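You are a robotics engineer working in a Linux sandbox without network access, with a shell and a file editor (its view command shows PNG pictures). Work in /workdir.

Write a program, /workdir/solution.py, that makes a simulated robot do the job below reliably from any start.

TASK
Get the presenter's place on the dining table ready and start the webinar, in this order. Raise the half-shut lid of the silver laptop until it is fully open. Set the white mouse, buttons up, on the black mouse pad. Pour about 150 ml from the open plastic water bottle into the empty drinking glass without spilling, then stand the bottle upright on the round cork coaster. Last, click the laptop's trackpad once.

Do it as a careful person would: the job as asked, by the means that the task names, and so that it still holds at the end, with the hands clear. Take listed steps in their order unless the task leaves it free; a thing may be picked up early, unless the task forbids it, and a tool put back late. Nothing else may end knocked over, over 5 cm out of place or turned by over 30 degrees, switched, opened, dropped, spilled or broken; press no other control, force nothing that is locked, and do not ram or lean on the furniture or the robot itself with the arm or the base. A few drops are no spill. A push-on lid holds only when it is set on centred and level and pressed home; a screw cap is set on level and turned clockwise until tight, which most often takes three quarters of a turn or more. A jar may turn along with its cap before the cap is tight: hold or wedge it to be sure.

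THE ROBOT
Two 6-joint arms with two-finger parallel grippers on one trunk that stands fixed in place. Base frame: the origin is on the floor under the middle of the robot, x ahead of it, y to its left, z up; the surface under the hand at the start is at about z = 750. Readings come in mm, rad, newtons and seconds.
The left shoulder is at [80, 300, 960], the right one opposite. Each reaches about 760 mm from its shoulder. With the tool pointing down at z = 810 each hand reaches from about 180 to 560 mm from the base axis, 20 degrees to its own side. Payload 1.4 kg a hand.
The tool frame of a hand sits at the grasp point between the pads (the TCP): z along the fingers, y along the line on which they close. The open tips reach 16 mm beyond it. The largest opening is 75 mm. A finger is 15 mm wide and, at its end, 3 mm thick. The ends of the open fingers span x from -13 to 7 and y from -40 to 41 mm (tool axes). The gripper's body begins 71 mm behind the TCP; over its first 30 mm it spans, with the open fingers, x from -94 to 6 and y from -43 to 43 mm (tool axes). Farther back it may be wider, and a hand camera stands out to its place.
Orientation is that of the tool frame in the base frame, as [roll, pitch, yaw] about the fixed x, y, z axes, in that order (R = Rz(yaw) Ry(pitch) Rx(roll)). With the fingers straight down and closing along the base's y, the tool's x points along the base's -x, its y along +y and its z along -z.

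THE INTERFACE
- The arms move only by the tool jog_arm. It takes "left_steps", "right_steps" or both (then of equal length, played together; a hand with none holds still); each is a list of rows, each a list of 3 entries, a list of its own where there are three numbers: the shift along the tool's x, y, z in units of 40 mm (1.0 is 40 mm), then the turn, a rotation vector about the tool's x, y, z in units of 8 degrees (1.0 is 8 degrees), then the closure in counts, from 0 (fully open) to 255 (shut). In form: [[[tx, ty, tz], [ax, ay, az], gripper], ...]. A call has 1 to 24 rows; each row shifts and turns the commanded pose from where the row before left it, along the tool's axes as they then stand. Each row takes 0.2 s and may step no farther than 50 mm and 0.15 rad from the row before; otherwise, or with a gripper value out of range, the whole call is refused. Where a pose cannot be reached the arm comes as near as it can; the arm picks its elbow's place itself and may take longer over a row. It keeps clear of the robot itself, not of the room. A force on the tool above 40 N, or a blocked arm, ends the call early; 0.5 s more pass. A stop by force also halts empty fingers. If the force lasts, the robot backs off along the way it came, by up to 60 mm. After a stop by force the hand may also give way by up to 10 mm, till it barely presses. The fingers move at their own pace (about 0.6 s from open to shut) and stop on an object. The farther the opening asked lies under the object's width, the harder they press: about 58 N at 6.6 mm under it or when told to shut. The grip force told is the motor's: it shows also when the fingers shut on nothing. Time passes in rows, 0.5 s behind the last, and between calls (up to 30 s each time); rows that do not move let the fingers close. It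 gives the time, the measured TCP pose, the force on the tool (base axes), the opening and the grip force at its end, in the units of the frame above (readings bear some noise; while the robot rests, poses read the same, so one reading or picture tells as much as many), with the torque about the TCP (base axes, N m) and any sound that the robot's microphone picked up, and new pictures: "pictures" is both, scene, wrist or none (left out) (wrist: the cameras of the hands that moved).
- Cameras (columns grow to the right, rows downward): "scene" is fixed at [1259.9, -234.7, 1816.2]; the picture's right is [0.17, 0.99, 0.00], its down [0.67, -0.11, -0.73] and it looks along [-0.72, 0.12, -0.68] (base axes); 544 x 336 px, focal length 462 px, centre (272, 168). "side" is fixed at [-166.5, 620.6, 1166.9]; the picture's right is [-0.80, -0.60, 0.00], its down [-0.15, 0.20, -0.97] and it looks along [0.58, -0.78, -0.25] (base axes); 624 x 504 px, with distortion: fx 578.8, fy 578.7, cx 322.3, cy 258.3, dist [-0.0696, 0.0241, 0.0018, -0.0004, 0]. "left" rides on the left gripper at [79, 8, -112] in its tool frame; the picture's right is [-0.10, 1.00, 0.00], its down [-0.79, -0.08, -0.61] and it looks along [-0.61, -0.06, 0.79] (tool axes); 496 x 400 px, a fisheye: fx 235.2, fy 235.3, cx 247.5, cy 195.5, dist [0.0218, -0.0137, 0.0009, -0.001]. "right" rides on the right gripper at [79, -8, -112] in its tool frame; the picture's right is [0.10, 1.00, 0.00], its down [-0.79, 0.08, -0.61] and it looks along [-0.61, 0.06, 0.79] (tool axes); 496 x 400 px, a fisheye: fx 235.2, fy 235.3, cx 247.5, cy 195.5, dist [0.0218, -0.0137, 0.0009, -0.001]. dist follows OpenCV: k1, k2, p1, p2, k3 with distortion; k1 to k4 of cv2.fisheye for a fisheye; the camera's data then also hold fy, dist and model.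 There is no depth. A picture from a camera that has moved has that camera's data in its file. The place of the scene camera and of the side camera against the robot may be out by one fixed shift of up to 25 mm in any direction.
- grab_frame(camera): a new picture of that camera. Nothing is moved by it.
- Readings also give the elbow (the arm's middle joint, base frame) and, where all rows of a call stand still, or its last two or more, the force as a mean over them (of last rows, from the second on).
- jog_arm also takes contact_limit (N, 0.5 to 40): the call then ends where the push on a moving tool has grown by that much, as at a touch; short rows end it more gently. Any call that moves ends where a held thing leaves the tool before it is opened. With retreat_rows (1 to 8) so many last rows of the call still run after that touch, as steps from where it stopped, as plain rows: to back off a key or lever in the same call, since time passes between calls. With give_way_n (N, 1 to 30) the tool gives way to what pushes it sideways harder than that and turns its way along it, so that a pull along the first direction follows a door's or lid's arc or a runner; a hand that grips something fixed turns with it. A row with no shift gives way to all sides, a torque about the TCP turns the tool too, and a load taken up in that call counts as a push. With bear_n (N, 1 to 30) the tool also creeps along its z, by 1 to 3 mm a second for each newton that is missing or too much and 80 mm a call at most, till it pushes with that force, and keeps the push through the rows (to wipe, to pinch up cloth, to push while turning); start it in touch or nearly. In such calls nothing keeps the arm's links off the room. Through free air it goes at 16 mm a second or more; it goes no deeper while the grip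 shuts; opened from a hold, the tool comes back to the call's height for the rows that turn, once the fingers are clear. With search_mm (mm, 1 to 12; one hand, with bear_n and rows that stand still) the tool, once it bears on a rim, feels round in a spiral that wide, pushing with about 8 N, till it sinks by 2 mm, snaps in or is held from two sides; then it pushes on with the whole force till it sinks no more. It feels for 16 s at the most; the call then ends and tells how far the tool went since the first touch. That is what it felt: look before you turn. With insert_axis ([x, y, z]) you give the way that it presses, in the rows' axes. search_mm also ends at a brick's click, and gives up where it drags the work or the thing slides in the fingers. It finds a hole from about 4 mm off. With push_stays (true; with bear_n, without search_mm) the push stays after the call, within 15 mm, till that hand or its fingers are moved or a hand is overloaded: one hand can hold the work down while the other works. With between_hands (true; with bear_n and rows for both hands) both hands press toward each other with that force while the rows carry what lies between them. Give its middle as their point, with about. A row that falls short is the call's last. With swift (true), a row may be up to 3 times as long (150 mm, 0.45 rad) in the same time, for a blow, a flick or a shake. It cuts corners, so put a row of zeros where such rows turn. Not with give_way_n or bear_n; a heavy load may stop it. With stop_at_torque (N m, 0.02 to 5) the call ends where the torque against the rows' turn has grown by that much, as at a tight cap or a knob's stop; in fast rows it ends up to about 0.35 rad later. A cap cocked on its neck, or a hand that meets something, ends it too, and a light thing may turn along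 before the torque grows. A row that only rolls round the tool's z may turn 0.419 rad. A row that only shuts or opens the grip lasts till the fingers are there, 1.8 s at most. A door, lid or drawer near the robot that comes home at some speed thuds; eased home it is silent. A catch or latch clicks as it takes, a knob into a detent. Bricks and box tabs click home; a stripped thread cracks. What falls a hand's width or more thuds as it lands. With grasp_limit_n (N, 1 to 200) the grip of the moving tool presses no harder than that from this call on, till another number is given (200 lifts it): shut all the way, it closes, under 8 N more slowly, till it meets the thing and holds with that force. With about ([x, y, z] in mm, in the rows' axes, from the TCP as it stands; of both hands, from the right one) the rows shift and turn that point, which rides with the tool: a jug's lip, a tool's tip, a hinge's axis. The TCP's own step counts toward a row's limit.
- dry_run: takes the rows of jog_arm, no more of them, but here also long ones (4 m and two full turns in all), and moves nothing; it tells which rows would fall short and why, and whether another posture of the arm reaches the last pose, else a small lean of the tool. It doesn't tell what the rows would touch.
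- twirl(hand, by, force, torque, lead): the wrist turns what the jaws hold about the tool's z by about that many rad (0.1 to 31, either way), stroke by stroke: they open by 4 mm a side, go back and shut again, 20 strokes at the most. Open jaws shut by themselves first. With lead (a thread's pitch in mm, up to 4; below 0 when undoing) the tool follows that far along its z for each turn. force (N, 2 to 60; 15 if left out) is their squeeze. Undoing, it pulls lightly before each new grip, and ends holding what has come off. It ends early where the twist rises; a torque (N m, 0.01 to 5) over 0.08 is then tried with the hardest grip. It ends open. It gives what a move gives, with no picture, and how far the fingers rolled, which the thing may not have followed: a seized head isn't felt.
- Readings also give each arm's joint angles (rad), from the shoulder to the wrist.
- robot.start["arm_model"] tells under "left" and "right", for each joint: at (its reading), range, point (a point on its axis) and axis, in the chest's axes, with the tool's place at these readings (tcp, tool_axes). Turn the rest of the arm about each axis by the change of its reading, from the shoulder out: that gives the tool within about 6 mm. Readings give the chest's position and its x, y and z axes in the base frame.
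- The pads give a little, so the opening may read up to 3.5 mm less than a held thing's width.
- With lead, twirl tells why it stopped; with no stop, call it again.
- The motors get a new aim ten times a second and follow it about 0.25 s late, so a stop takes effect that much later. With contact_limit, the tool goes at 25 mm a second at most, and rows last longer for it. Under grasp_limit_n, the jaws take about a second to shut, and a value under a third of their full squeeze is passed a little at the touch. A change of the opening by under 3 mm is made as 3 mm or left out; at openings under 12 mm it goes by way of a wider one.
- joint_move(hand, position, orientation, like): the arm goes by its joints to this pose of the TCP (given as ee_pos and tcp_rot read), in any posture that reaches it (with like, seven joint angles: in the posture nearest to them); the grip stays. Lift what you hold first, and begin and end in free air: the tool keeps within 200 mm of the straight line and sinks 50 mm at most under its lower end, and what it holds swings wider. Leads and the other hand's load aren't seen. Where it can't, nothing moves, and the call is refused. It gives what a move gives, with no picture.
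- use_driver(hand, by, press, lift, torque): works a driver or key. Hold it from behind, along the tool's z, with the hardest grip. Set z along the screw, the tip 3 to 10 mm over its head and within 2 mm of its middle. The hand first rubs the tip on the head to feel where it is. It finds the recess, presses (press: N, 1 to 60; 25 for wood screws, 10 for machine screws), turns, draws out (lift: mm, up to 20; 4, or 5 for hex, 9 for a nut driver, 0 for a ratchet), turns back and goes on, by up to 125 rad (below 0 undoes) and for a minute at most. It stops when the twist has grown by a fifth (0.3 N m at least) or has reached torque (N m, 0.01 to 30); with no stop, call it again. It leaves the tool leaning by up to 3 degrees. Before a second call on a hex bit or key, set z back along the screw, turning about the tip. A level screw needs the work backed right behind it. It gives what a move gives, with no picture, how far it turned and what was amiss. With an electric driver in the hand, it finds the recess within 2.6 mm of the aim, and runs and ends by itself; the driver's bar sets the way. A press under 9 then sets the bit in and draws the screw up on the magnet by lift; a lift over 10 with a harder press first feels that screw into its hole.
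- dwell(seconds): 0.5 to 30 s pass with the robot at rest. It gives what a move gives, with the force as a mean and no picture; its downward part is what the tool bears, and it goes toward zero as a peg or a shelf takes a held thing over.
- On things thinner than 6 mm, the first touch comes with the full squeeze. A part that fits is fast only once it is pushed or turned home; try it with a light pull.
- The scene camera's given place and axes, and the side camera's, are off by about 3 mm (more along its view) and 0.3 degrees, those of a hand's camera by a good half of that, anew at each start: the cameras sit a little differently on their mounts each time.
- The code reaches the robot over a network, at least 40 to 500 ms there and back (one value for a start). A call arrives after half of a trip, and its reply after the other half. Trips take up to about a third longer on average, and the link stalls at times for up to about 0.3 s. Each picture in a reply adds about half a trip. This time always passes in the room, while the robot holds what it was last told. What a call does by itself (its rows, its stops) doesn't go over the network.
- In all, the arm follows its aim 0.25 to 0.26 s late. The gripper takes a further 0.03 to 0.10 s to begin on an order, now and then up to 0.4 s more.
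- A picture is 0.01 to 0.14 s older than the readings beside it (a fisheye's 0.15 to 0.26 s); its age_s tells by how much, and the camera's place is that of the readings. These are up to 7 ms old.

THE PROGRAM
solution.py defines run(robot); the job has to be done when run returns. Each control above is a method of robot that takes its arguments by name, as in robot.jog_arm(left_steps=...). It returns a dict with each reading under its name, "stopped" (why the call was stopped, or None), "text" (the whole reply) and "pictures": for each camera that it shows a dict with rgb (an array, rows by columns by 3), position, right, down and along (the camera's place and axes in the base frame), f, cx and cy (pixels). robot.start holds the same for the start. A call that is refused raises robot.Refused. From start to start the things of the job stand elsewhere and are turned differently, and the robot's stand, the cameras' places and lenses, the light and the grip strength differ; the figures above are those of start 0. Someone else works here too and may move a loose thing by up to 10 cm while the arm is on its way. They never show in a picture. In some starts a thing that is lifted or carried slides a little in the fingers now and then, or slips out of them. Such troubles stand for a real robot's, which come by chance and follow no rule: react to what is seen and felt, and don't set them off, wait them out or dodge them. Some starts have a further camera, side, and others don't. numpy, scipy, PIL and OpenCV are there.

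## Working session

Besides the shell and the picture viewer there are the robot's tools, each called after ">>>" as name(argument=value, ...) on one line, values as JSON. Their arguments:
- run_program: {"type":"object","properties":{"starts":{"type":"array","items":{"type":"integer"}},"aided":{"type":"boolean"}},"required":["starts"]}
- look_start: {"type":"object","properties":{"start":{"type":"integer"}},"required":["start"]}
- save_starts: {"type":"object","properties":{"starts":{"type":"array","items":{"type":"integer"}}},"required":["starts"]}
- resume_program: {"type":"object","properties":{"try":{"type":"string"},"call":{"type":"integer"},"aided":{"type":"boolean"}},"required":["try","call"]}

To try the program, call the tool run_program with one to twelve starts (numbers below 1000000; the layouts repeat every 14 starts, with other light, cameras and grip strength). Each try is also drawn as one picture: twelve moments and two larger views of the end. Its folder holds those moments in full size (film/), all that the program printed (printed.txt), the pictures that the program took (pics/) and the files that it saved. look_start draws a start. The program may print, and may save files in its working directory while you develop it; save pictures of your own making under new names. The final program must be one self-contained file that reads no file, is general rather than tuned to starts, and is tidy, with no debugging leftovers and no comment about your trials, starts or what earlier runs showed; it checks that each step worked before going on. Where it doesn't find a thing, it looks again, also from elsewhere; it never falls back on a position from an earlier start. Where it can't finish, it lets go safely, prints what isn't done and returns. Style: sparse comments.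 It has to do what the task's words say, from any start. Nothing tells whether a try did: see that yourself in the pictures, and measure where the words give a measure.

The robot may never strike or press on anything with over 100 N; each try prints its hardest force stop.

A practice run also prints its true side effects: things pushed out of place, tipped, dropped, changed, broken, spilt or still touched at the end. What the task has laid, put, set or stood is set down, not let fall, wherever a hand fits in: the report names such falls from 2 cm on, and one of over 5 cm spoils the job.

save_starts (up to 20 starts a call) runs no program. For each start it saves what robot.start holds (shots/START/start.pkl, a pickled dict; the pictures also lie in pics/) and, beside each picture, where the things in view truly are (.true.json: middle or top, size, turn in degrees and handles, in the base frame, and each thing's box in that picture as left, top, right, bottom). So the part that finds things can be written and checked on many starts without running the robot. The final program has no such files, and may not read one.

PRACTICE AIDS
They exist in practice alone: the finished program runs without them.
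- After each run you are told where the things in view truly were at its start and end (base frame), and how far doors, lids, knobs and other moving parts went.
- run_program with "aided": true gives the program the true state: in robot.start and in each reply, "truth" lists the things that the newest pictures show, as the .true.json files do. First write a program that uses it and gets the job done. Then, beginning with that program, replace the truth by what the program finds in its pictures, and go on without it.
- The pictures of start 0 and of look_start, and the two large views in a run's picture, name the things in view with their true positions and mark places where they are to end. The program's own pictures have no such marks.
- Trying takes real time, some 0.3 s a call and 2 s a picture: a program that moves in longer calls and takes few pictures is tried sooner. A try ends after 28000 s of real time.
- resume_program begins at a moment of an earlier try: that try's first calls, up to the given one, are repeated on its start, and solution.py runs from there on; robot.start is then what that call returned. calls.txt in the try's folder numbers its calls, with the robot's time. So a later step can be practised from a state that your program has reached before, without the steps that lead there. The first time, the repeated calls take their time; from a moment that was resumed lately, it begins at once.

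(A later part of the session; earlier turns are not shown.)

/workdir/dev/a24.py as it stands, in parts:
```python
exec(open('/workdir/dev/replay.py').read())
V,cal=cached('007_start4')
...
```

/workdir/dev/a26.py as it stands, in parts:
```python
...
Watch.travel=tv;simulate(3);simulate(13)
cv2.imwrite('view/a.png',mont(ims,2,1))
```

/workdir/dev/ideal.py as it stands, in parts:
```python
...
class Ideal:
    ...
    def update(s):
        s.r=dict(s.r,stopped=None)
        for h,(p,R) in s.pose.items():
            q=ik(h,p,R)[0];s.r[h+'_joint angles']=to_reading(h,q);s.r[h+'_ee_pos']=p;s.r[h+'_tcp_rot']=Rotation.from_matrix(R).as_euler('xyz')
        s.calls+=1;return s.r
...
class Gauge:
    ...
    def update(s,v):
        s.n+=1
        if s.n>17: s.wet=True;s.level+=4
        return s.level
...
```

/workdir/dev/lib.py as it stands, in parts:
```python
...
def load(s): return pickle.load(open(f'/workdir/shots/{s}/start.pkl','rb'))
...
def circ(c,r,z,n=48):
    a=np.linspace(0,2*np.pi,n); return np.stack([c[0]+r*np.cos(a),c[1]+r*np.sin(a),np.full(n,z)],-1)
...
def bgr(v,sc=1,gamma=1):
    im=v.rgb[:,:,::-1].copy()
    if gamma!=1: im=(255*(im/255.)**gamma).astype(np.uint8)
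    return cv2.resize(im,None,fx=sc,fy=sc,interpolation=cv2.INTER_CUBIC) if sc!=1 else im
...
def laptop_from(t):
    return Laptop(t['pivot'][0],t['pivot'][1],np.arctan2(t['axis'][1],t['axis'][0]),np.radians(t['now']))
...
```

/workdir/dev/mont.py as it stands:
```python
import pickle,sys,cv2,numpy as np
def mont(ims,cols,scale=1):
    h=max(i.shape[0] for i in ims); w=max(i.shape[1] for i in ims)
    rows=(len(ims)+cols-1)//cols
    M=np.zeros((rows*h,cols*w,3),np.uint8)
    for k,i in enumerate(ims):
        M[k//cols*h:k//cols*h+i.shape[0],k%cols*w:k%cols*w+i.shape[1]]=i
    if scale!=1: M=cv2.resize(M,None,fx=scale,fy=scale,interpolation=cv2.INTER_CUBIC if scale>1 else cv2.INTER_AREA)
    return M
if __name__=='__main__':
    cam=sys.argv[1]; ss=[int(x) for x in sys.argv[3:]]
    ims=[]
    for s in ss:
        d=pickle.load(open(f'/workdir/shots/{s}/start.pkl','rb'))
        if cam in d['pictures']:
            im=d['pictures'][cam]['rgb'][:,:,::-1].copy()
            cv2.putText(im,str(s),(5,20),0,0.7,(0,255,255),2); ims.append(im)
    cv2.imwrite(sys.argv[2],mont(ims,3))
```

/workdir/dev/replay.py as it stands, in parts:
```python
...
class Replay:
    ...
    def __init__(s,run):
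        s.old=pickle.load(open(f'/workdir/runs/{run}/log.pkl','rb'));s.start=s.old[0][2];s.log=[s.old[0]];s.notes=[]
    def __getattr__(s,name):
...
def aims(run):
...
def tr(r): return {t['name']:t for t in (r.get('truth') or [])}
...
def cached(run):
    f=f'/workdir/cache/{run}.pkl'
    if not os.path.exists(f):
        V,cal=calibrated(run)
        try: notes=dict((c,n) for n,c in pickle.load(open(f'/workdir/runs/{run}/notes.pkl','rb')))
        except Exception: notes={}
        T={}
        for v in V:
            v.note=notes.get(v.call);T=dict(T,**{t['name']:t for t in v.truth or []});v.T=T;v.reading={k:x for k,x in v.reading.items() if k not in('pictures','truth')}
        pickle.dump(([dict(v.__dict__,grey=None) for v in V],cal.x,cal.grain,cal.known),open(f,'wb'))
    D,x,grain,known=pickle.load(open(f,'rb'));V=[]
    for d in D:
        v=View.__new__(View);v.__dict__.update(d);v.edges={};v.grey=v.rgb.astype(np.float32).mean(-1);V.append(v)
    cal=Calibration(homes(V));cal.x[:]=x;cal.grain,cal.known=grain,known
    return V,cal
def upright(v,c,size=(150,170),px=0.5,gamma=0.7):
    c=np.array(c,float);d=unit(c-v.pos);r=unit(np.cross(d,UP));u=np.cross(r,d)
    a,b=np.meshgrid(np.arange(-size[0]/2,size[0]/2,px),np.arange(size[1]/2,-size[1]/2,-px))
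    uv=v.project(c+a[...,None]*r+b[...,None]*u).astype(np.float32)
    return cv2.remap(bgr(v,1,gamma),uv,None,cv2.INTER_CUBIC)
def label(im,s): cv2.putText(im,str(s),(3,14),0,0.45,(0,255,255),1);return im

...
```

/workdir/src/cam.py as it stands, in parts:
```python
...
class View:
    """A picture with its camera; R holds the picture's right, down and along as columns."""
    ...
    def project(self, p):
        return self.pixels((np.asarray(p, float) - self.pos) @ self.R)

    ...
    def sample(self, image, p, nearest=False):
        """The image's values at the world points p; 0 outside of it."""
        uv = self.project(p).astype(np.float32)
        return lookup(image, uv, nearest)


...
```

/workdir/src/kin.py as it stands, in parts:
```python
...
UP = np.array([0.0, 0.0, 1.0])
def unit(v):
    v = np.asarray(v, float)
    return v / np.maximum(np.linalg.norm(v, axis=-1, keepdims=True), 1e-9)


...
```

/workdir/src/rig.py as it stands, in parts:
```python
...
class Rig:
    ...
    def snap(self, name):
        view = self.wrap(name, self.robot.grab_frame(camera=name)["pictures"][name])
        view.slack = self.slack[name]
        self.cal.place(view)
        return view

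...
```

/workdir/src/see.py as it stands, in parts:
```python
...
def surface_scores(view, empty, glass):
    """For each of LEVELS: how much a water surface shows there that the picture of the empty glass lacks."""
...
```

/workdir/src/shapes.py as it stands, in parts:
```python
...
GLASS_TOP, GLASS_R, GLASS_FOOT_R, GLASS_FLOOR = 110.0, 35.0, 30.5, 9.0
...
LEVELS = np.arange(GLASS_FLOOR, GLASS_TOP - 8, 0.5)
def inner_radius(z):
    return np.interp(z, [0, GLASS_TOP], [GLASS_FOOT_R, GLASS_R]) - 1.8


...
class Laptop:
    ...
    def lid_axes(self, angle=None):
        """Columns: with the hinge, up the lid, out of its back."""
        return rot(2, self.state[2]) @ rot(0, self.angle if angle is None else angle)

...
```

>>> run_program(starts=[28,31,38], aided=true)

```text
start 28: the program ran to its end; ended at 349 s after 301 calls; force stops 0; side effects: none; picture: runs/013_start28/film.png
truly, at the start (base frame, mm): laptop lid middle [596.0, 61.0, 847.0], turned to 44.8 degrees (shut 0.0, open 105.0); computer mouse middle [275.0, -55.0, 764.0], turned -47.0 degrees; mouse pad middle [324.0, 152.0, 762.0], turned 0.0 degrees; water bottle middle [566.0, -298.0, 856.0], turned -83.0 degrees; drinking glass middle [282.0, -175.0, 805.0], turned 102.0 degrees; cork coaster middle [371.0, -409.0, 753.0], turned -109.0 degrees; trackpad middle [651.0, 159.0, 765.0], slid to -0.0 (shut 0.0, open 1.0); enter key middle [493.0, 128.0, 764.0], slid to -0.0 (shut 0.0, open 2.0); backslash key middle [478.0, 115.0, 764.0], slid to -0.0 (shut 0.0, open 2.0); lid middle [550.0, -450.0, 756.0], turned 0.0 degrees; right bracket key middle [495.0, 105.0, 764.0], slid to -0.0 (shut 0.0, open 2.0); delete key middle [473.0, 95.0, 764.0], slid to -0.0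 (shut 0.0, open 2.0); power key middle [460.0, 83.0, 764.0], slid to -0.0 (shut 0.0, open 2.0); left bracket key middle [511.0, 96.0, 764.0], slid to -0.0 (shut 0.0, open 2.0); equals key middle [494.0, 84.0, 764.0], slid to -0.0 (shut 0.0, open 2.0); louder key middle [478.0, 73.0, 764.0], slid to -0.0 (shut 0.0, open 2.0)
truly, at the end (base frame, mm): laptop lid middle [538.0, -40.0, 869.0], turned to 107.7 degrees (shut 0.0, open 105.0); computer mouse middle [319.0, 132.0, 768.0], turned -74.0 degrees; mouse pad middle [324.0, 152.0, 762.0], turned 0.0 degrees; water bottle middle [371.0, -410.0, 862.0], turned -53.0 degrees; drinking glass middle [282.0, -175.0, 805.0], turned 102.0 degrees; cork coaster middle [371.0, -409.0, 753.0], turned -109.0 degrees; trackpad middle [651.0, 157.0, 766.0], slid to -0.0 (shut 0.0, open 1.0); left mouse button middle [339.0, 154.0, 771.0], slid to -0.0 (shut 0.0, open 1.0); mouse wheel middle [344.0, 139.0, 772.0], turned to 0.0 degrees (shut 0.0, open 360.0); right mouse button middle [348.0, 124.0, 771.0], slid to -0.0 (shut 0.0, open 1.0); right arrow key middle [506.0, 163.0, 765.0], slid to -0.0 (shut 0.0, open 2.0); backslash key middle [477.0, 113.0, 765.0], slid to -0.0 (shut 0.0, open 2.0); enter key middle [493.0, 126.0, 765.0], slid to -0.0 (shut 0.0, open 2.0); right shift key middle [507.0, 141.0, 765.0], slid to -0.0 (shut 0.0, open 2.0); delete key middle [472.0, 94.0, 765.0], slid to -0.0 (shut 0.0, open 2.0); down arrow key middle [523.0, 154.0, 765.0], slid to -0.0 (shut 0.0, open 2.0)
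truly, parts that move: laptop lid turns from 0 (shut) to 105 (open) degrees: 44.8 at the start, 44.8 to 107.7 on the way, 107.7 at the end; trackpad slides from 0 (shut) to 1 (open) mm: -0 at the start, -0 to 1 on the way, -0 at the end; enter key slides from 0 (shut) to 2 (open) mm: -0 at the start, -0 to -0 on the way, -0 at the end; backslash key slides from 0 (shut) to 2 (open) mm: -0 at the start, -0 to -0 on the way, -0 at the end; right bracket key slides from 0 (shut) to 2 (open) mm: -0 at the start, -0 to -0 on the way, -0 at the end; delete key slides from 0 (shut) to 2 (open) mm: -0 at the start, -0 to -0 on the way, -0 at the end; power key slides from 0 (shut) to 2 (open) mm: -0 at the start, -0 to -0 on the way, -0 at the end; left bracket key slides from 0 (shut) to 2 (open) mm: -0 at the start, -0 to -0 on the way, -0 at the end
resisted 25.60218719185025 [np.float64(0.83), np.float64(1.0), np.float64(1.0)] [np.float64(35.2), np.float64(12.9), np.float64(0.5)]
All done, with about 148 ml in the glass.

start 31: the program ran to its end; ended at 363 s after 326 calls; force stops 0; side effects: none; picture: runs/013_start31/film.png
truly, at the start (base frame, mm): laptop lid middle [596.0, 111.0, 846.0], turned to 44.5 degrees (shut 0.0, open 105.0); computer mouse middle [271.0, -9.0, 764.0], turned 160.0 degrees; mouse pad middle [324.0, 202.0, 762.0], turned 0.0 degrees; water bottle middle [470.0, -98.0, 856.0], turned 155.0 degrees; drinking glass middle [464.0, -214.0, 805.0], turned -171.0 degrees; cork coaster middle [412.0, -329.0, 753.0], turned 5.0 degrees; trackpad middle [651.0, 209.0, 765.0], slid to -0.0 (shut 0.0, open 1.0); right shift key middle [507.0, 192.0, 764.0], slid to -0.0 (shut 0.0, open 2.0); enter key middle [493.0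, 178.0, 764.0], slid to -0.0 (shut 0.0, open 2.0); backslash key middle [478.0, 165.0, 764.0], slid to -0.0 (shut 0.0, open 2.0); delete key middle [473.0, 145.0, 764.0], slid to -0.0 (shut 0.0, open 2.0); right bracket key middle [495.0, 155.0, 764.0], slid to -0.0 (shut 0.0, open 2.0); quote key middle [516.0, 165.0, 764.0], slid to -0.0 (shut 0.0, open 2.0); lid middle [550.0, -400.0, 756.0], turned 0.0 degrees; left bracket key middle [511.0, 146.0, 764.0], slid to -0.0 (shut 0.0, open 2.0); semicolon key middle [533.0, 155.0, 764.0], slid to -0.0 (shut 0.0, open 2.0)
truly, at the end (base frame, mm): laptop lid middle [537.0, 7.0, 868.0], turned to 109.4 degrees (shut 0.0, open 105.0); computer mouse middle [321.0, 185.0, 768.0], turned -74.0 degrees; mouse pad middle [324.0, 202.0, 762.0], turned 0.0 degrees; water bottle middle [414.0, -332.0, 862.0], turned -177.0 degrees; drinking glass middle [401.0, -172.0, 805.0], turned -174.0 degrees; cork coaster middle [412.0, -329.0, 753.0], turned 5.0 degrees; trackpad middle [651.0, 207.0, 766.0], slid to -0.0 (shut 0.0, open 1.0); left mouse button middle [341.0, 207.0, 771.0], slid to -0.0 (shut 0.0, open 1.0); mouse wheel middle [345.0, 192.0, 772.0], turned to 0.0 degrees (shut 0.0, open 360.0); right mouse button middle [350.0, 177.0, 771.0], slid to -0.0 (shut 0.0, open 1.0); right arrow key middle [506.0, 213.0, 765.0], slid to -0.0 (shut 0.0, open 2.0); backslash key middle [477.0, 163.0, 765.0], slid to -0.0 (shut 0.0, open 2.0); enter key middle [493.0, 177.0, 765.0], slid to -0.0 (shut 0.0, open 2.0); power key middle [460.0, 132.0, 765.0], slid to -0.0 (shut 0.0, open 2.0); delete key middle [472.0, 144.0, 765.0], slid to -0.0 (shut 0.0, open 2.0); right shift key middle [507.0, 191.0, 765.0], slid to -0.0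 (shut 0.0, open 2.0)
truly, parts that move: laptop lid turns from 0 (shut) to 105 (open) degrees: 44.5 at the start, 44.5 to 109.4 on the way, 109.4 at the end; trackpad slides from 0 (shut) to 1 (open) mm: -0 at the start, -0 to 1 on the way, -0 at the end; right shift key slides from 0 (shut) to 2 (open) mm: -0 at the start, -0 to -0 on the way, -0 at the end; enter key slides from 0 (shut) to 2 (open) mm: -0 at the start, -0 to -0 on the way, -0 at the end; backslash key slides from 0 (shut) to 2 (open) mm: -0 at the start, -0 to -0 on the way, -0 at the end; delete key slides from 0 (shut) to 2 (open) mm: -0 at the start, -0 to -0 on the way, -0 at the end; right bracket key slides from 0 (shut) to 2 (open) mm: -0 at the start, -0 to -0 on the way, -0 at the end; quote key slides from 0 (shut) to 2 (open) mm: -0 at the start, -0 to -0 on the way, -0 at the end
Trying anew to pour the water: the glass has moved
resisted 30.73431869840715 [np.float64(0.84), np.float64(1.0), np.float64(1.0)] [np.float64(5.7), np.float64(6.2), np.float64(5.7)]
All done, with about 150 ml in the glass.

start 38: the program ran to its end; ended at 434 s after 327 calls; force stops 0; side effects: none; picture: runs/013_start38/film.png
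truly, at the start (base frame, mm): laptop lid middle [596.0, 161.0, 847.0], turned to 44.8 degrees (shut 0.0, open 105.0); computer mouse middle [303.0, 6.0, 764.0], turned 23.0 degrees; mouse pad middle [324.0, 252.0, 762.0], turned 0.0 degrees; water bottle middle [543.0, -84.0, 856.0], turned -47.0 degrees; drinking glass middle [306.0, -156.0, 805.0], turned -18.0 degrees; cork coaster middle [447.0, -231.0, 753.0], turned 160.0 degrees; trackpad middle [651.0, 259.0, 765.0], slid to -0.0 (shut 0.0, open 1.0); right arrow key middle [506.0, 265.0, 764.0], slid to -0.0 (shut 0.0, open 2.0); enter key middle [493.0, 228.0, 764.0], slid to -0.0 (shut 0.0, open 2.0); right shift key middle [507.0, 242.0, 764.0], slid to -0.0 (shut 0.0, open 2.0); delete key middle [473.0, 195.0, 764.0], slid to -0.0 (shut 0.0, open 2.0); down arrow key middle [523.0, 255.0, 764.0], slid to -0.0 (shut 0.0, open 2.0); quote key middle [516.0, 215.0, 764.0], slid to -0.0 (shut 0.0, open 2.0); up arrow key middle [539.0, 246.0, 764.0], slid to -0.0 (shut 0.0, open 2.0); slash key middle [534.0, 227.0, 764.0], slid to -0.0 (shut 0.0, open 2.0); lid middle [550.0, -350.0, 756.0], turned 0.0 degrees
truly, at the end (base frame, mm): laptop lid middle [538.0, 59.0, 869.0], turned to 108.0 degrees (shut 0.0, open 105.0); computer mouse middle [321.0, 234.0, 768.0], turned 46.0 degrees; mouse pad middle [324.0, 252.0, 762.0], turned 0.0 degrees; water bottle middle [447.0, -230.0, 862.0], turned -98.0 degrees; drinking glass middle [306.0, -156.0, 805.0], turned -18.0 degrees; cork coaster middle [447.0, -231.0, 753.0], turned 160.0 degrees; trackpad middle [651.0, 257.0, 766.0], slid to -0.0 (shut 0.0, open 1.0); mouse wheel middle [303.0, 251.0, 772.0], turned to 0.0 degrees (shut 0.0, open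 360.0); right mouse button middle [314.0, 263.0, 771.0], slid to -0.0 (shut 0.0, open 1.0); left mouse button middle [292.0, 241.0, 771.0], slid to -0.0 (shut 0.0, open 1.0); backslash key middle [477.0, 213.0, 765.0], slid to -0.0 (shut 0.0, open 2.0); power key middle [460.0, 182.0, 765.0], slid to -0.0 (shut 0.0, open 2.0); delete key middle [472.0, 194.0, 765.0], slid to -0.0 (shut 0.0, open 2.0); enter key middle [493.0, 226.0, 765.0], slid to -0.0 (shut 0.0, open 2.0); right arrow key middle [506.0, 263.0, 765.0], slid to -0.0 (shut 0.0, open 2.0); right shift key middle [507.0, 241.0, 765.0], slid to -0.0 (shut 0.0, open 2.0)
truly, parts that move: laptop lid turns from 0 (shut) to 105 (open) degrees: 44.8 at the start, 44.8 to 108 on the way, 108 at the end; trackpad slides from 0 (shut) to 1 (open) mm: -0 at the start, -0 to 1 on the way, -0 at the end; right arrow key slides from 0 (shut) to 2 (open) mm: -0 at the start, -0 to -0 on the way, -0 at the end; enter key slides from 0 (shut) to 2 (open) mm: -0 at the start, -0 to -0 on the way, -0 at the end; right shift key slides from 0 (shut) to 2 (open) mm: -0 at the start, -0 to -0 on the way, -0 at the end; delete key slides from 0 (shut) to 2 (open) mm: -0 at the start, -0 to -0 on the way, -0 at the end; down arrow key slides from 0 (shut) to 2 (open) mm: -0 at the start, -0 to -0 on the way, -0 at the end; quote key slides from 0 (shut) to 2 (open) mm: -0 at the start, -0 to -0 on the way, -0 at the end
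Trying anew to set the mouse on its pad: stopped in row 6 (left hand): the held thing left the tool; the commanded pose is now the measured one
resisted 25.66841966094239 [np.float64(0.81), np.float64(1.0), np.float64(1.0)] [np.float64(10.4), np.float64(9.9), np.float64(15.5)]
All done, with about 144 ml in the glass.
```

```bash
cd /workdir; cut -c1-170 runs/013_start38/trace.txt | sed 's/ \[0s\]//'
```

```text
30 survey set() lap -3,-2 44.4/44.8; bot -4,-1; gla -2,-0; mou -2,-2; coa -3,-1; pad -1,-1 [27s]
36 check ('laptop',) lap -3,-2 44.2/44.8; bot -4,-1; gla -2,-0; mou -2,-2; coa -3,-1; pad -1,-1 [1s]
36 choose rank_forks['left', [-1.0, 0.52, -1.0]]
42 check ('laptop',) lap -2,-2 44.1/44.8; bot -4,-1; gla -2,-0; mou -2,-2; coa -3,-1; pad -1,-1 [1s]
49 check ('laptop',) lap -2,-2 44.3/44.8; bot -4,-1; gla -2,-0; mou -2,-2; coa -3,-1; pad -1,-1 [1s]
55 reach ('left', 'laptop') err [0.9 0.3 0.2] [3s]
61 check ('laptop',) lap -2,-1 106.1/107.7; bot -4,-1; gla -2,-0; mou -2,-2; coa -3,-1; pad -1,-1 [2s]
68 check ('laptop',) lap -2,-1 106.5/107.8; bot -4,-1; gla -2,-0; mou -2,-2; coa -3,-1; pad -1,-1 [1s]
68 open_lid END t=109.2 [7s]
75 check ('mouse', 'pad') lap -2,-1 106.5/107.8; bot -4,-1; gla -2,-0; mou -1,-2; coa -3,-1; pad 0,-1 [1s]
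75 choose rank_mouse_holds['left', [3.14, 0.16, 0.0, 0.0]] [1s]
81 check ('mouse',) lap -2,-1 106.5/107.8; bot -4,-1; gla -2,-0; mou -1,-1; coa -3,-1; pad 0,-1 [2s]
89 check ('mouse',) lap -2,-1 106.5/107.8; bot -4,-1; gla -2,-0; mou -2,-1; coa -3,-1; pad 0,-1 [2s]
91 reach ('left', 'mouse') err [-0.7  0.4 -0.2] [4s]
93 STOP stopped in row 6 (left hand): the held thing left the tool; the commanded pose is now the measured o
93 take !! Again stopped in row 6 (left hand): the held thing left the tool; the commanded pose i 
93 move_mouse !! Again stopped in row 6 (left hand): the held thing left the tool; the commanded pose i 
106 seek ('mouse',) lap -2,-1 106.5/107.8; bot -4,-1; gla -2,-0; coa -3,-1; pad 0,-1; mou -2,-2 [2s]
110 check ('mouse', 'pad') lap -2,-1 106.5/107.8; bot -4,-1; gla -2,-0; coa -3,-1; pad 0,-1; mou -2,-2 [1s]
110 choose rank_mouse_holds['left', [3.14, 0.16, 0.0, 0.0]] [1s]
116 check ('mouse',) lap -2,-1 106.5/107.8; bot -4,-1; gla -2,-0; coa -3,-1; pad 0,-1; mou -2,-1 [2s]
122 check ('mouse',) lap -2,-1 106.5/107.8; bot -4,-1; gla -2,-0; coa -3,-1; pad 0,-1; mou -2,-1 [2s]
124 reach ('left', 'mouse') err [-0.4 -0.5  0.1] [4s]
126 take ('left', 'mouse') gap 56.9 weigh 0.42 z 780 [764.0, 792.0]
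127 carry err [-0.7 -0.7  0.7] [1s]
131 check ('pad',) lap -2,-1 106.5/107.8; bot -4,-1; gla -2,-0; coa -3,-1; pad 1,-0 [1s]
138 set_down [315.6 233.4 754.    2.4]
142 check ('mouse',) lap -2,-1 106.5/107.8; bot -4,-1; gla -2,-0; coa -3,-1; pad 1,-0; mou -1,-2 [2s]
142 move_mouse END t=211.4 [10s]
149 check ('glass', 'bottle') lap -2,-1 106.5/107.8; bot -5,-0; gla -2,1; coa -3,-1; pad 1,-0; mou -1,-2 [1s]
149 plan_bottle ['left', [0.31, 105.0, 14.0], -0.33, 0] [2s]
155 check () lap -2,-1 106.5/107.8; bot -5,-0; gla -2,1; coa -3,-1; pad 1,-0; mou -1,-2 [2s]
160 check () lap -2,-1 106.5/107.8; bot -5,-0; gla -2,1; coa -3,-1; pad 1,-0; mou -1,-2 [1s]
165 check ('bottle',) lap -2,-1 106.5/107.8; bot -3,0; gla -2,1; coa -3,-1; pad 1,-0; mou -1,-2 [2s]
172 check ('bottle',) lap -2,-1 106.5/107.8; bot -1,1; gla -2,1; coa -3,-1; pad 1,-0; mou -1,-2 [2s]
174 reach ('left', 'bottle') err [-0.  -0.6 -0.1] [7s]
176 take ('left', 'bottle') gap 61.6 weigh 0.38 z 862 [762.0, 976.0]
177 sight_grip 21.8 [107.1  15.4] fit 0.20 tilt 2.2 load 0.38 true 1 err [-2.5  0.8 -2.6]
177 plan_pour [240.  30.] cost 1.5 eye [ -22.4 -207.6  150.8] [1s]
182 check () lap -2,-1 106.5/107.8; gla -2,1; coa -3,-1; pad 1,-0; mou -1,-2 [1s]
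183 carry err [-3.3  1.2 -9.9] [2s]
188 check () lap -2,-1 106.5/107.8; gla -2,1; coa -3,-1; pad 1,-0; mou -1,-2 [1s]
193 check () lap -2,-1 106.5/107.8; gla -2,1; coa -3,-1; pad 1,-0; mou -1,-2 [3s]
198 check ('glass',) lap -2,-1 106.5/107.8; gla -2,-4; coa -3,-1; pad 1,-0; mou -1,-2 [3s]
203 check ('glass',) lap -2,-1 106.5/107.8; gla -2,-4; coa -3,-1; pad 1,-0; mou -1,-2 [3s]
203 sight_grip 19.1 [111.2  18.7] fit 0.46 tilt 46.1 load 0.38 true 47 err [-3.5 -1.6 -0.2]
206 update 9.0 wet False t 290.5 tilt 48
208 update 9.0 wet False t 292.2 tilt 49
210 update 9.0 wet False t 293.8 tilt 51
212 update 9.0 wet False t 295.3 tilt 53
214 update 9.0 wet False t 296.9 tilt 55
216 update 9.0 wet False t 298.5 tilt 57
218 update 9.0 wet False t 300.1 tilt 59
220 update 9.0 wet False t 301.7 tilt 61
222 update 9.0 wet False t 303.2 tilt 64
224 update 9.0 wet False t 305.0 tilt 65
226 update 9.0 wet False t 306.6 tilt 67
228 update 9.0 wet False t 308.2 tilt 69
230 update 9.0 wet False t 309.9 tilt 71
232 update 9.0 wet False t 311.5 tilt 73
234 update 9.0 wet False t 313.1 tilt 75
236 update 9.0 wet False t 314.6 tilt 77
238 update 9.0 wet False t 316.2 tilt 79
240 update 14.5 wet True t 317.9 tilt 81
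242 update 21.0 wet True t 319.5 tilt 82
244 update 30.0 wet True t 321.1 tilt 84
246 update 37.5 wet True t 322.6 tilt 85
248 update 43.0 wet True t 324.1 tilt 85
250 update 46.5 wet True t 325.6 tilt 85
252 update 49.0 wet True t 327.1 tilt 85
254 update 49.5 wet True t 328.7 tilt 86
256 update 53.0 wet True t 330.3 tilt 86
258 update 56.0 wet True t 331.9 tilt 87
260 update 59.5 wet True t 333.5 tilt 87
262 pour END t=341.1 [26s]
268 check ('coaster',) lap -2,-1 106.5/107.8; gla -2,-4; coa -2,-1; pad 1,-0; mou -1,-2 [2s]
269 sight_grip 18.1 [108.7   8.5] fit 0.24 tilt 1.2 load 0.38 true 1 err [-1.4 -9.4 -2.1]
270 carry err [-0.1 -4.2 17.8]
274 check () lap -2,-1 106.5/107.8; gla -2,-4; coa -2,-1; pad 1,-0; mou -1,-2 [2s]
274 sight_grip 19.5 [110.6  17.5] fit 0.53 tilt 3.9 load 0.38 true 4 err [-1.8  0.9 -3.4] [1s]
282 set_down [ 444.7 -232.   756. ]
286 check ('bottle',) lap -2,-1 106.5/107.8; gla -2,-4; coa -2,-1; pad 1,-0; mou -1,-2; bot -3,0 [2s]
286 stand_bottle END t=369.5 [7s]
293 check ('laptop',) lap -2,-1 106.6/107.8; gla -2,-4; coa -2,-1; pad 1,-0; mou -1,-2; bot -3,0 [2s]
293 choose rank_presses['left', [648.33, 254.56, 766.0]] [1s]
304 check ('laptop',) lap -2,-0 108.3/107.8; gla -2,-4; coa -2,-1; pad 1,-0; mou -1,-2; bot -3,0 [2s]
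311 check ('laptop',) lap -2,-1 108.0/107.8; gla -2,-4; coa -2,-1; pad 1,-0; mou -1,-2; bot -3,0 [2s]
317 reach ('left', 'laptop') err [-0.7  0.  -0. ] [3s]
324 click END t=425.5 [6s]
```

View /workdir/runs/013_start38/film.png

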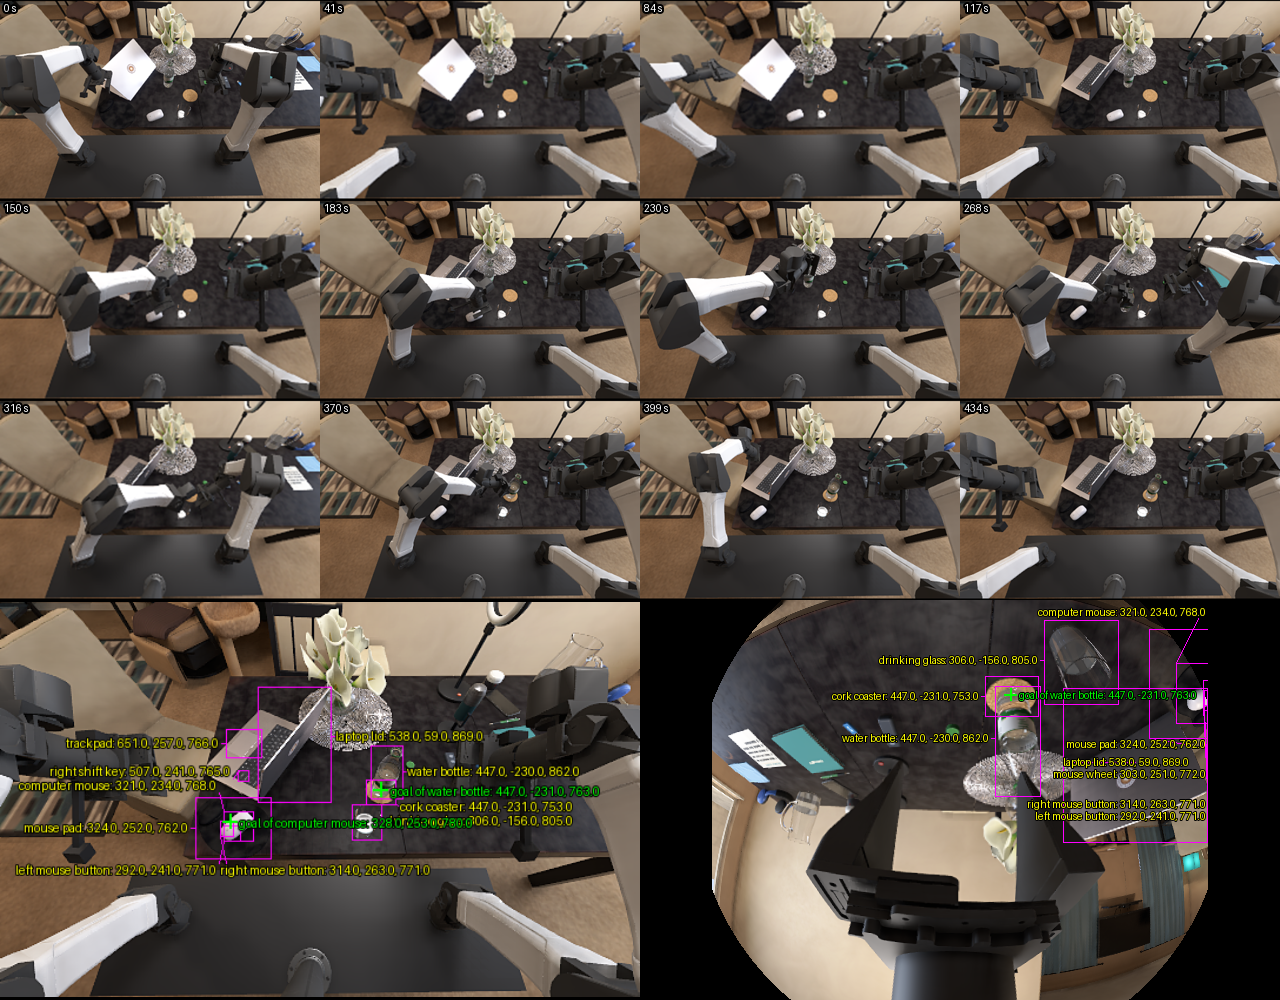

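```bash
cd /workdir; export OMP_NUM_THREADS=1 OPENBLAS_NUM_THREADS=1; cat > dev/gauge.py <<'EOF'
exec(open('/workdir/dev/replay.py').read())
def pours(run):
    """Lists of (views, glass) for each gauge of a run; the first view is the reference."""
    f=f'/workdir/cache/pour_{run}.pkl'
    if not os.path.exists(f):
        log=pickle.load(open(f'/workdir/runs/{run}/log.pkl','rb'));N=[n for n in pickle.load(open(f'/workdir/runs/{run}/notes.pkl','rb')) if n[0]=='gauge'];out=[];last=None
        def pic(c,pos,R):
            name,p=next(iter(log[c][2]['pictures'].items()));t=[r['time_s'] for _,_,r in log[:c+1] if 'time_s' in r][-1]
            return dict(pic={k:v for k,v in p.items()},name=name,pos=pos,R=R,call=c,t=t,tilt=tr(log[c][2]).get('water bottle',{}).get('tilt'))
        for n in N:
            if last is None or not np.array_equal(n[5],last[5]) or n[1]-last[1]>8:
                c=n[1]-1
                while log[c][0]!='grab_frame': c-=1
                out.append(([pic(c,n[5],n[6])],n[4]))
            out[-1][0].append(pic(n[1],n[2],n[3]));last=n
        pickle.dump(out,open(f,'wb'))
    out=[]
    for D,glass in pickle.load(open(f,'rb')):
        V=[]
        for d in D:
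            v=View(d['pic'],d['name'],np.zeros(6));v.pos,v.R,v.call,v.t,v.tilt=d['pos'],d['R'],d['call'],d['t'],d['tilt'];V.append(v)
        out.append((V,glass))
    return out
def strip(V,glass,levels,pick,px=0.7):
    ims=[]
    for k in pick:
        v=V[k];im=upright(v,glass+[0,0,68],(96,165),px)
        c=glass+[0,0,68];d=unit(c-v.pos);r=unit(np.cross(d,UP));u=np.cross(r,d)
        if k:
            P=circ(glass,inner_radius(levels[k-1]),750+levels[k-1],20)-v.pos;P=P*(np.linalg.norm(c-v.pos)/(P@d))[:,None]
            for x,y in zip((P@r+48)/px,(82.5-P@u)/px): cv2.circle(im,(int(x),int(y)),1,(0,0,255),-1)
        ims.append(label(im,f'{v.call} {levels[k-1] if k else ""}'))
    return ims
if __name__=='__main__':
    ims=[]
    for run in sys.argv[1:]:
        for V,glass in pours(run):
            g=Gauge(V[0],glass,GLASS_FLOOR);L=[];W=[]
            for v in V[1:]: L.append(g.update(v));W.append(g.wet)
            k=W.index(True) if True in W else 0
            print(run,L[k:],[round(surface_scores(v,V[0],glass)[np.searchsorted(LEVELS,l)],1) for v,l in zip(V[k+1:],L[k:])],'dry max',round(max(surface_scores(v,V[0],glass).max() for v in V[1:max(k,2)]),2))
            ims+=strip(V,glass,L,[0]+list(np.linspace(k,len(V)-1,9).round().astype(int)))
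    cv2.imwrite('view/a.png',mont(ims,10,1))
EOF
python3 dev/gauge.py 013_start28 013_start31 013_start38 | sed 's/np.float64//g; s/np.float32//g; s/[()]//g'
python3 - <<'EOF'
import pickle,cv2,numpy as np,sys
sys.path.insert(0,'/workdir/dev')
from mont import mont
ims=[]
for s in (28,31,38):
    n=[n for n in pickle.load(open(f'/workdir/runs/013_start{s}/notes.pkl','rb')) if n[0]=='screen'][0]
    for (a,m),(b,k) in zip(n[1],n[2]):
        ims+=[x[::-1,:,::-1].astype(np.uint8) for x in (a,b)]
cv2.imwrite('/workdir/view/b.png',mont(ims,6,2.2))
log=pickle.load(open('/workdir/runs/013_start38/log.pkl','rb'))
for c in (92,93,94): print(c,log[c][0],{k:v for k,v in log[c][2].items() if k in('left_ee_pos','left_finger_gap','left_grasp_force','left_contact_force','time_s')},len(log[c][1].get('left_steps',[])))
EOF
```

```text
013_start28 [13.0, 20.5, 29.5, 37.5, 41.5, 44.5, 47.0, 50.0, 52.5, 55.0, 57.0, 58.5, 59.5, 61.0] [0.7, 1.1, 1.5, 2.0, 2.4, 2.5, 2.4, 2.3, 2.3, 2.3, 2.4, 2.2, 2.3, 2.0] dry max 0.13
013_start31 [14.0, 23.5, 32.0, 37.0, 40.0, 44.0, 47.5, 50.5, 52.5, 55.0, 57.0, 58.5, 59.5, 60.0, 61.5] [2.1, 2.5, 2.5, 2.5, 2.2, 2.0, 2.5, 2.4, 2.4, 2.5, 2.4, 2.2, 2.1, 2.4, 2.4] dry max 0.04
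013_start38 [14.5, 21.0, 30.0, 37.5, 43.0, 46.5, 49.0, 49.5, 53.0, 56.0, 59.5] [1.8, 1.2, 1.1, 1.2, 1.3, 1.3, 1.3, 1.3, 1.4, 1.4, 1.5] dry max -0.08
92 jog_arm {'time_s': 141.5, 'left_ee_pos': [302.1, 10.7, 769.4], 'left_contact_force': [1.8, -2.3, 0.5], 'left_finger_gap': 56.5, 'left_grasp_force': 17.6} 3
93 jog_arm {'time_s': 144.7, 'left_ee_pos': [303.9, 11.4, 793.1], 'left_contact_force': [1.7, -1.5, -1.3], 'left_finger_gap': 30.1, 'left_grasp_force': 0.1} 6
94 joint_move {'time_s': 145.6, 'left_ee_pos': [303.6, 10.8, 794.5], 'left_contact_force': [2.8, -2.8, -0.8], 'left_finger_gap': 15.3, 'left_grasp_force': 0.5} 0
```

View /workdir/view/a.png

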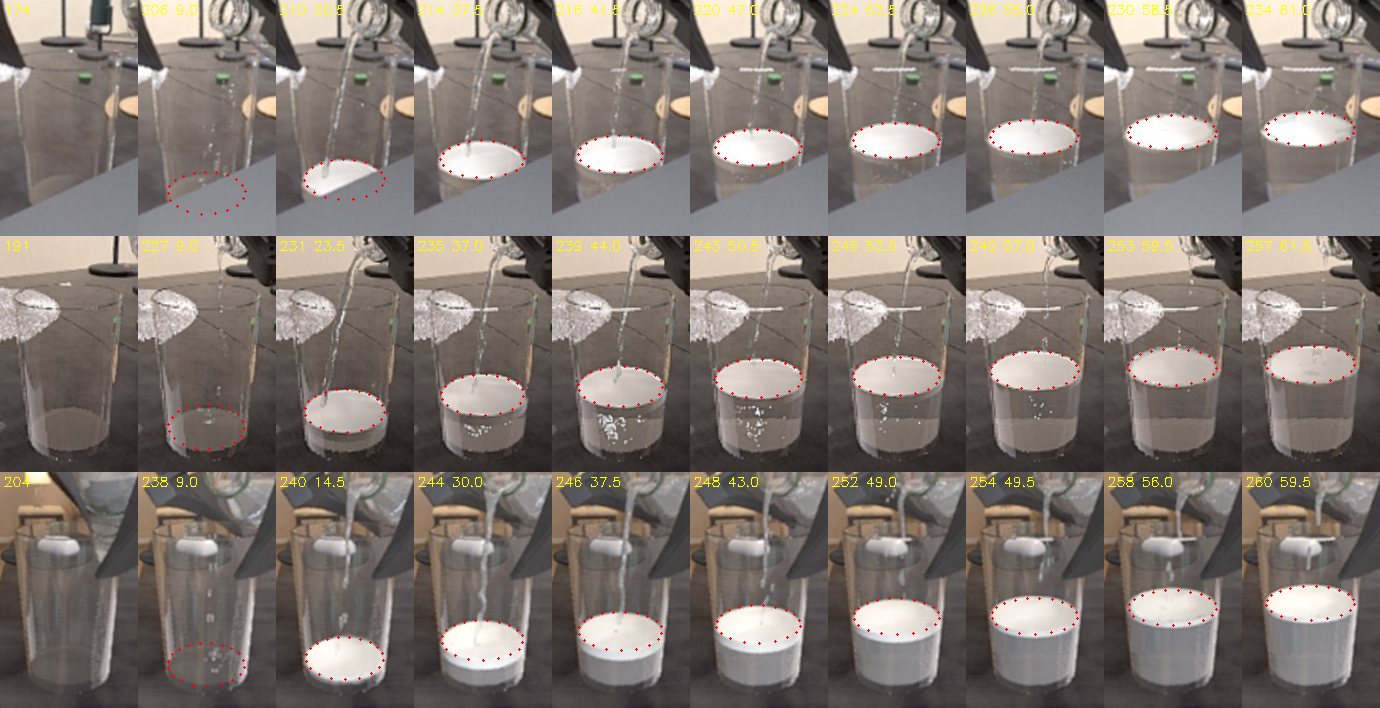

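View /workdir/view/b.png

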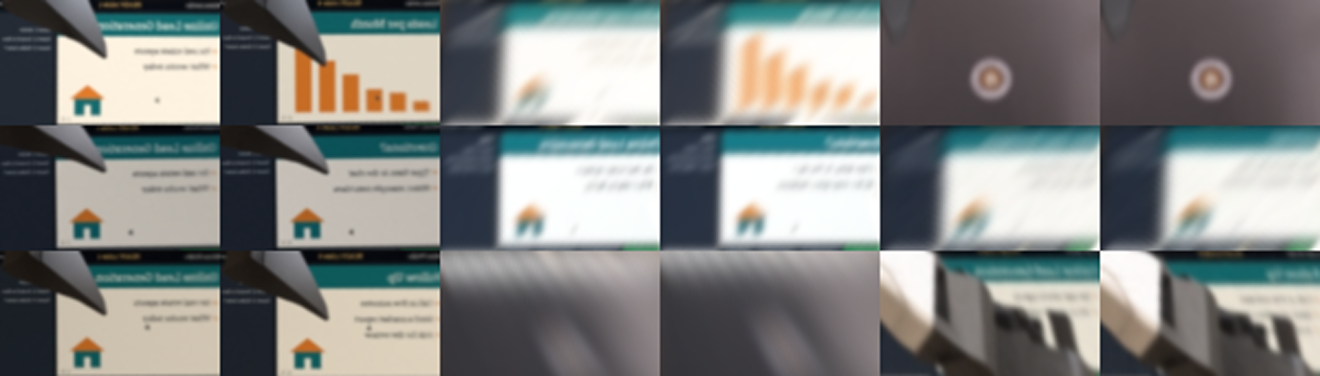

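```bash
cd /workdir; export OMP_NUM_THREADS=1 OPENBLAS_NUM_THREADS=1; cat > dev/scr.py <<'EOF'
exec(open('/workdir/dev/replay.py').read())
ims=[]
for run in sys.argv[1:]:
    log=pickle.load(open(f'/workdir/runs/{run}/log.pkl','rb'));L=None;P=[]
    for n,(name,k,r) in enumerate(log):
        t=tr(r).get('laptop lid')
        if t: L=laptop_from(t)
        for c,p in r.get('pictures',{}).items():
            if L is None or L.angle<1.7 or c!='left': continue
            v=View(p,c,np.zeros(6));ax=L.lid_axes();mid=L.hinge+ax@[0,130,0];d=v.pos-mid
            if -d@ax[:,2]>0.6*np.linalg.norm(d) and np.linalg.norm(d)<480 and v.sample(v.free,mid[None],True)[0]: P.append((n,v,ax,L))
    print(run,[p[0] for p in P])
    for n,v,ax,L in (P[0],P[-1]):
        u,w=np.meshgrid(np.arange(200.,-200,-0.6),np.arange(260.,0,-0.6))
        pts=L.hinge+np.stack([u,w,0*u],-1)@ax.T
        ims.append(label(cv2.remap(bgr(v),v.project(pts).astype(np.float32),None,cv2.INTER_CUBIC),f'{run} {n}'))
cv2.imwrite('view/b.png',mont(ims,2,0.9))
EOF
python3 dev/scr.py 013_start28 013_start31 013_start38
```

```text
013_start28 [270, 296]
013_start31 [294, 321]
013_start38 [296, 322]
```

View /workdir/view/b.png

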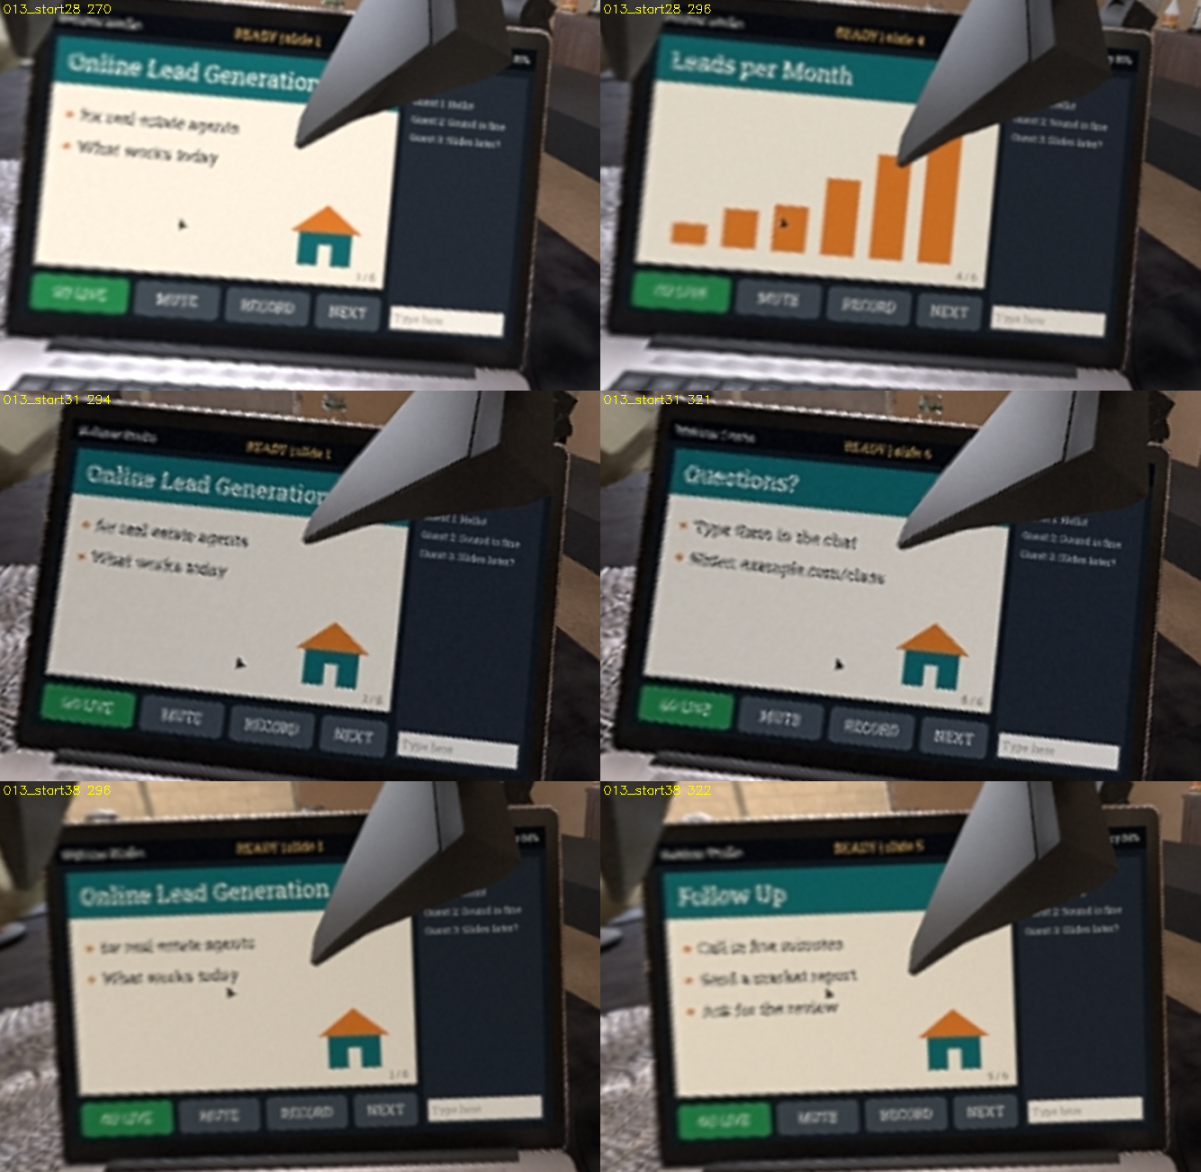

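```bash
cd /workdir; export OMP_NUM_THREADS=1 OPENBLAS_NUM_THREADS=1; python3 - <<'EOF'
exec(open('/workdir/dev/replay.py').read())
log=pickle.load(open('/workdir/runs/013_start28/log.pkl','rb'))
for n,h,aim,told,r,k in aims('013_start28'):
    if 280<n<295: print(n,len(k['left_steps']),aim[0].round(1),told[0].round(1),r['left_contact_force'],r['time_s'],np.degrees(r['left_tcp_rot']).round(0))
print(log[292][2]['text'][:1200])
ims=[]
for run in ('010_start0','010_start9'):
    log=pickle.load(open(f'/workdir/runs/{run}/log.pkl','rb'))
    P=[(n,r['pictures']['left'],r.get('left_contact_force'),tr(r).get('trackpad',{}).get('now')) for n,(name,k,r) in enumerate(log) if 'left' in r.get('pictures',{})][-8:]
    print([(p[0],p[2],p[3]) for p in P])
    ims+=[label(p[1]['rgb'][:,:,::-1].copy(),p[0]) for p in P[::2]+P[-1:]]
cv2.imwrite('view/b.png',mont(ims,5,0.7))
EOF
sed -n '285,297p' runs/013_start28/calls.txt | cut -c1-150
```

```text
281 4 [636.8 149.1 831.6] [638.2 148.4 841.2] [0.1, -0.2, 2.6] 323.9 [-179.   48.  169.]
286 2 [638.9 146.4 833.8] [637.8 147.6 839.8] [-5.1, 0.9, 0.9] 327.7 [-179.   48.  168.]
287 2 [641.2 144.4 837.2] [640.7 145.8 842.5] [-1.4, 0.9, 1.0] 328.7 [-179.   49.  168.]
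288 2 [641.1 143.9 838.3] [640.  145.9 841.9] [-5.1, 1.7, 1.2] 329.6 [-179.   49.  168.]
289 2 [641.5 143.3 839.9] [641.  145.5 843.1] [-6.7, 2.0, 0.4] 330.6 [-179.   49.  168.]
290 4 [641.  143.1 817.6] [642.5 144.  826.2] [-5.4, 2.8, 1.9] 332.0 [-179.   49.  168.]
291 2 [639.2 144.2 813.3] [641.1 144.8 821.8] [1.6, -0.1, 1.4] 332.9 [-179.   49.  168.]
292 8 [637.9 144.8 764.6] [655.2 140.5 800.7] [-4.8, 1.2, 6.1] 335.1 [-179.   54.  168.]
293 7 [640.2 145.3 878.5] [636.9 146.3 866. ] [0.0, 0.4, -2.4] 337.1 [-179.   47.  168.]
294 3 [640.2 145.3 878.5] [637.8 145.8 868.5] [4.6, -0.9, -1.0] 338.7 [-179.   48.  168.]
time_s: 335.1
left_ee_pos: [655.2, 140.5, 800.7]
left_tcp_rot: [-3.117, 0.937, 2.937]
left_contact_force: [-4.8, 1.2, 6.1]
left_mean force: [-4.94, 1.58, 6.13]
left_wrist_torque: [-0.02, 0.08, -0.05]
left_finger_gap: 0.0
left_grasp_force: 44.4
left_joint angles: [0.267, 0.953, 0.0, 1.421, -0.169, 1.597, 0.037]
left_elbow: [287.0, 238.0, 1112.9]
right_ee_pos: [260.5, -321.9, 1062.4]
right_tcp_rot: [-3.128, 0.52, 3.049]
right_contact_force: [0.3, -0.1, 0.1]
right_mean force: [0.53, -0.35, -0.74]
right_wrist_torque: [0.0, -0.07, -0.03]
right_finger_gap: 75.0
right_grasp_force: 0.1
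right_joint angles: [-0.098, -0.515, 0.0, 1.906, 1.23, 1.583, -0.003]
right_elbow: [-49.9, -289.0, 1190.1]
left joints allow a turn about the tool's z of: [2.094, -1.92]
chest position: [-0.1, 0.0, 959.9]
chest axes: [[1.0, 0.0, 0.0001], [0.0, 1.0, 0.0], [-0.0001, 0.0, 1.0]]
heard: click, click
[(94, None, -0.0), (97, [-2.4, 0.4, 1.6], -0.0), (98, [-0.7, 0.6, 1.4], -0.0), (99, [-0.8, -1.0, 2.5], -0.0), (100, [-0.3, 0.3, 1.1], -0.0), (101, [-3.3, 0.3, 3.1], 0.1), (102, [-2.5, 1.2, 3.3], 0.7), (103, [-2.6, 0.3, 3.8], 0.9)]
[(100, None, -0.0), (106, [-5.1, 0.1, 1.9], -0.0), (107, [-4.0, 0.4, 1.5], -0.0), (108, [-5.0, 0.6, 1.0], -0.0), (109, [-6.6, 2.1, 2.4], -0.0), (110, [-8.2, 1.9, 3.1], -0.0), (111, [-6.9, 1.0, 1.9], 0.0), (112, [-5.7, 0.9, 4.2], 0.5)]
285 324.6 s grab_frame
286 327.7 s jog_arm
287 328.7 s jog_arm
288 329.6 s jog_arm
289 330.6 s jog_arm
290 332.0 s jog_arm
291 332.9 s jog_arm
292 335.1 s jog_arm
293 337.1 s jog_arm
294 338.7 s jog_arm
295 342.2 s jog_arm
296 342.3 s grab_frame
297 342.5 s grab_frame
```

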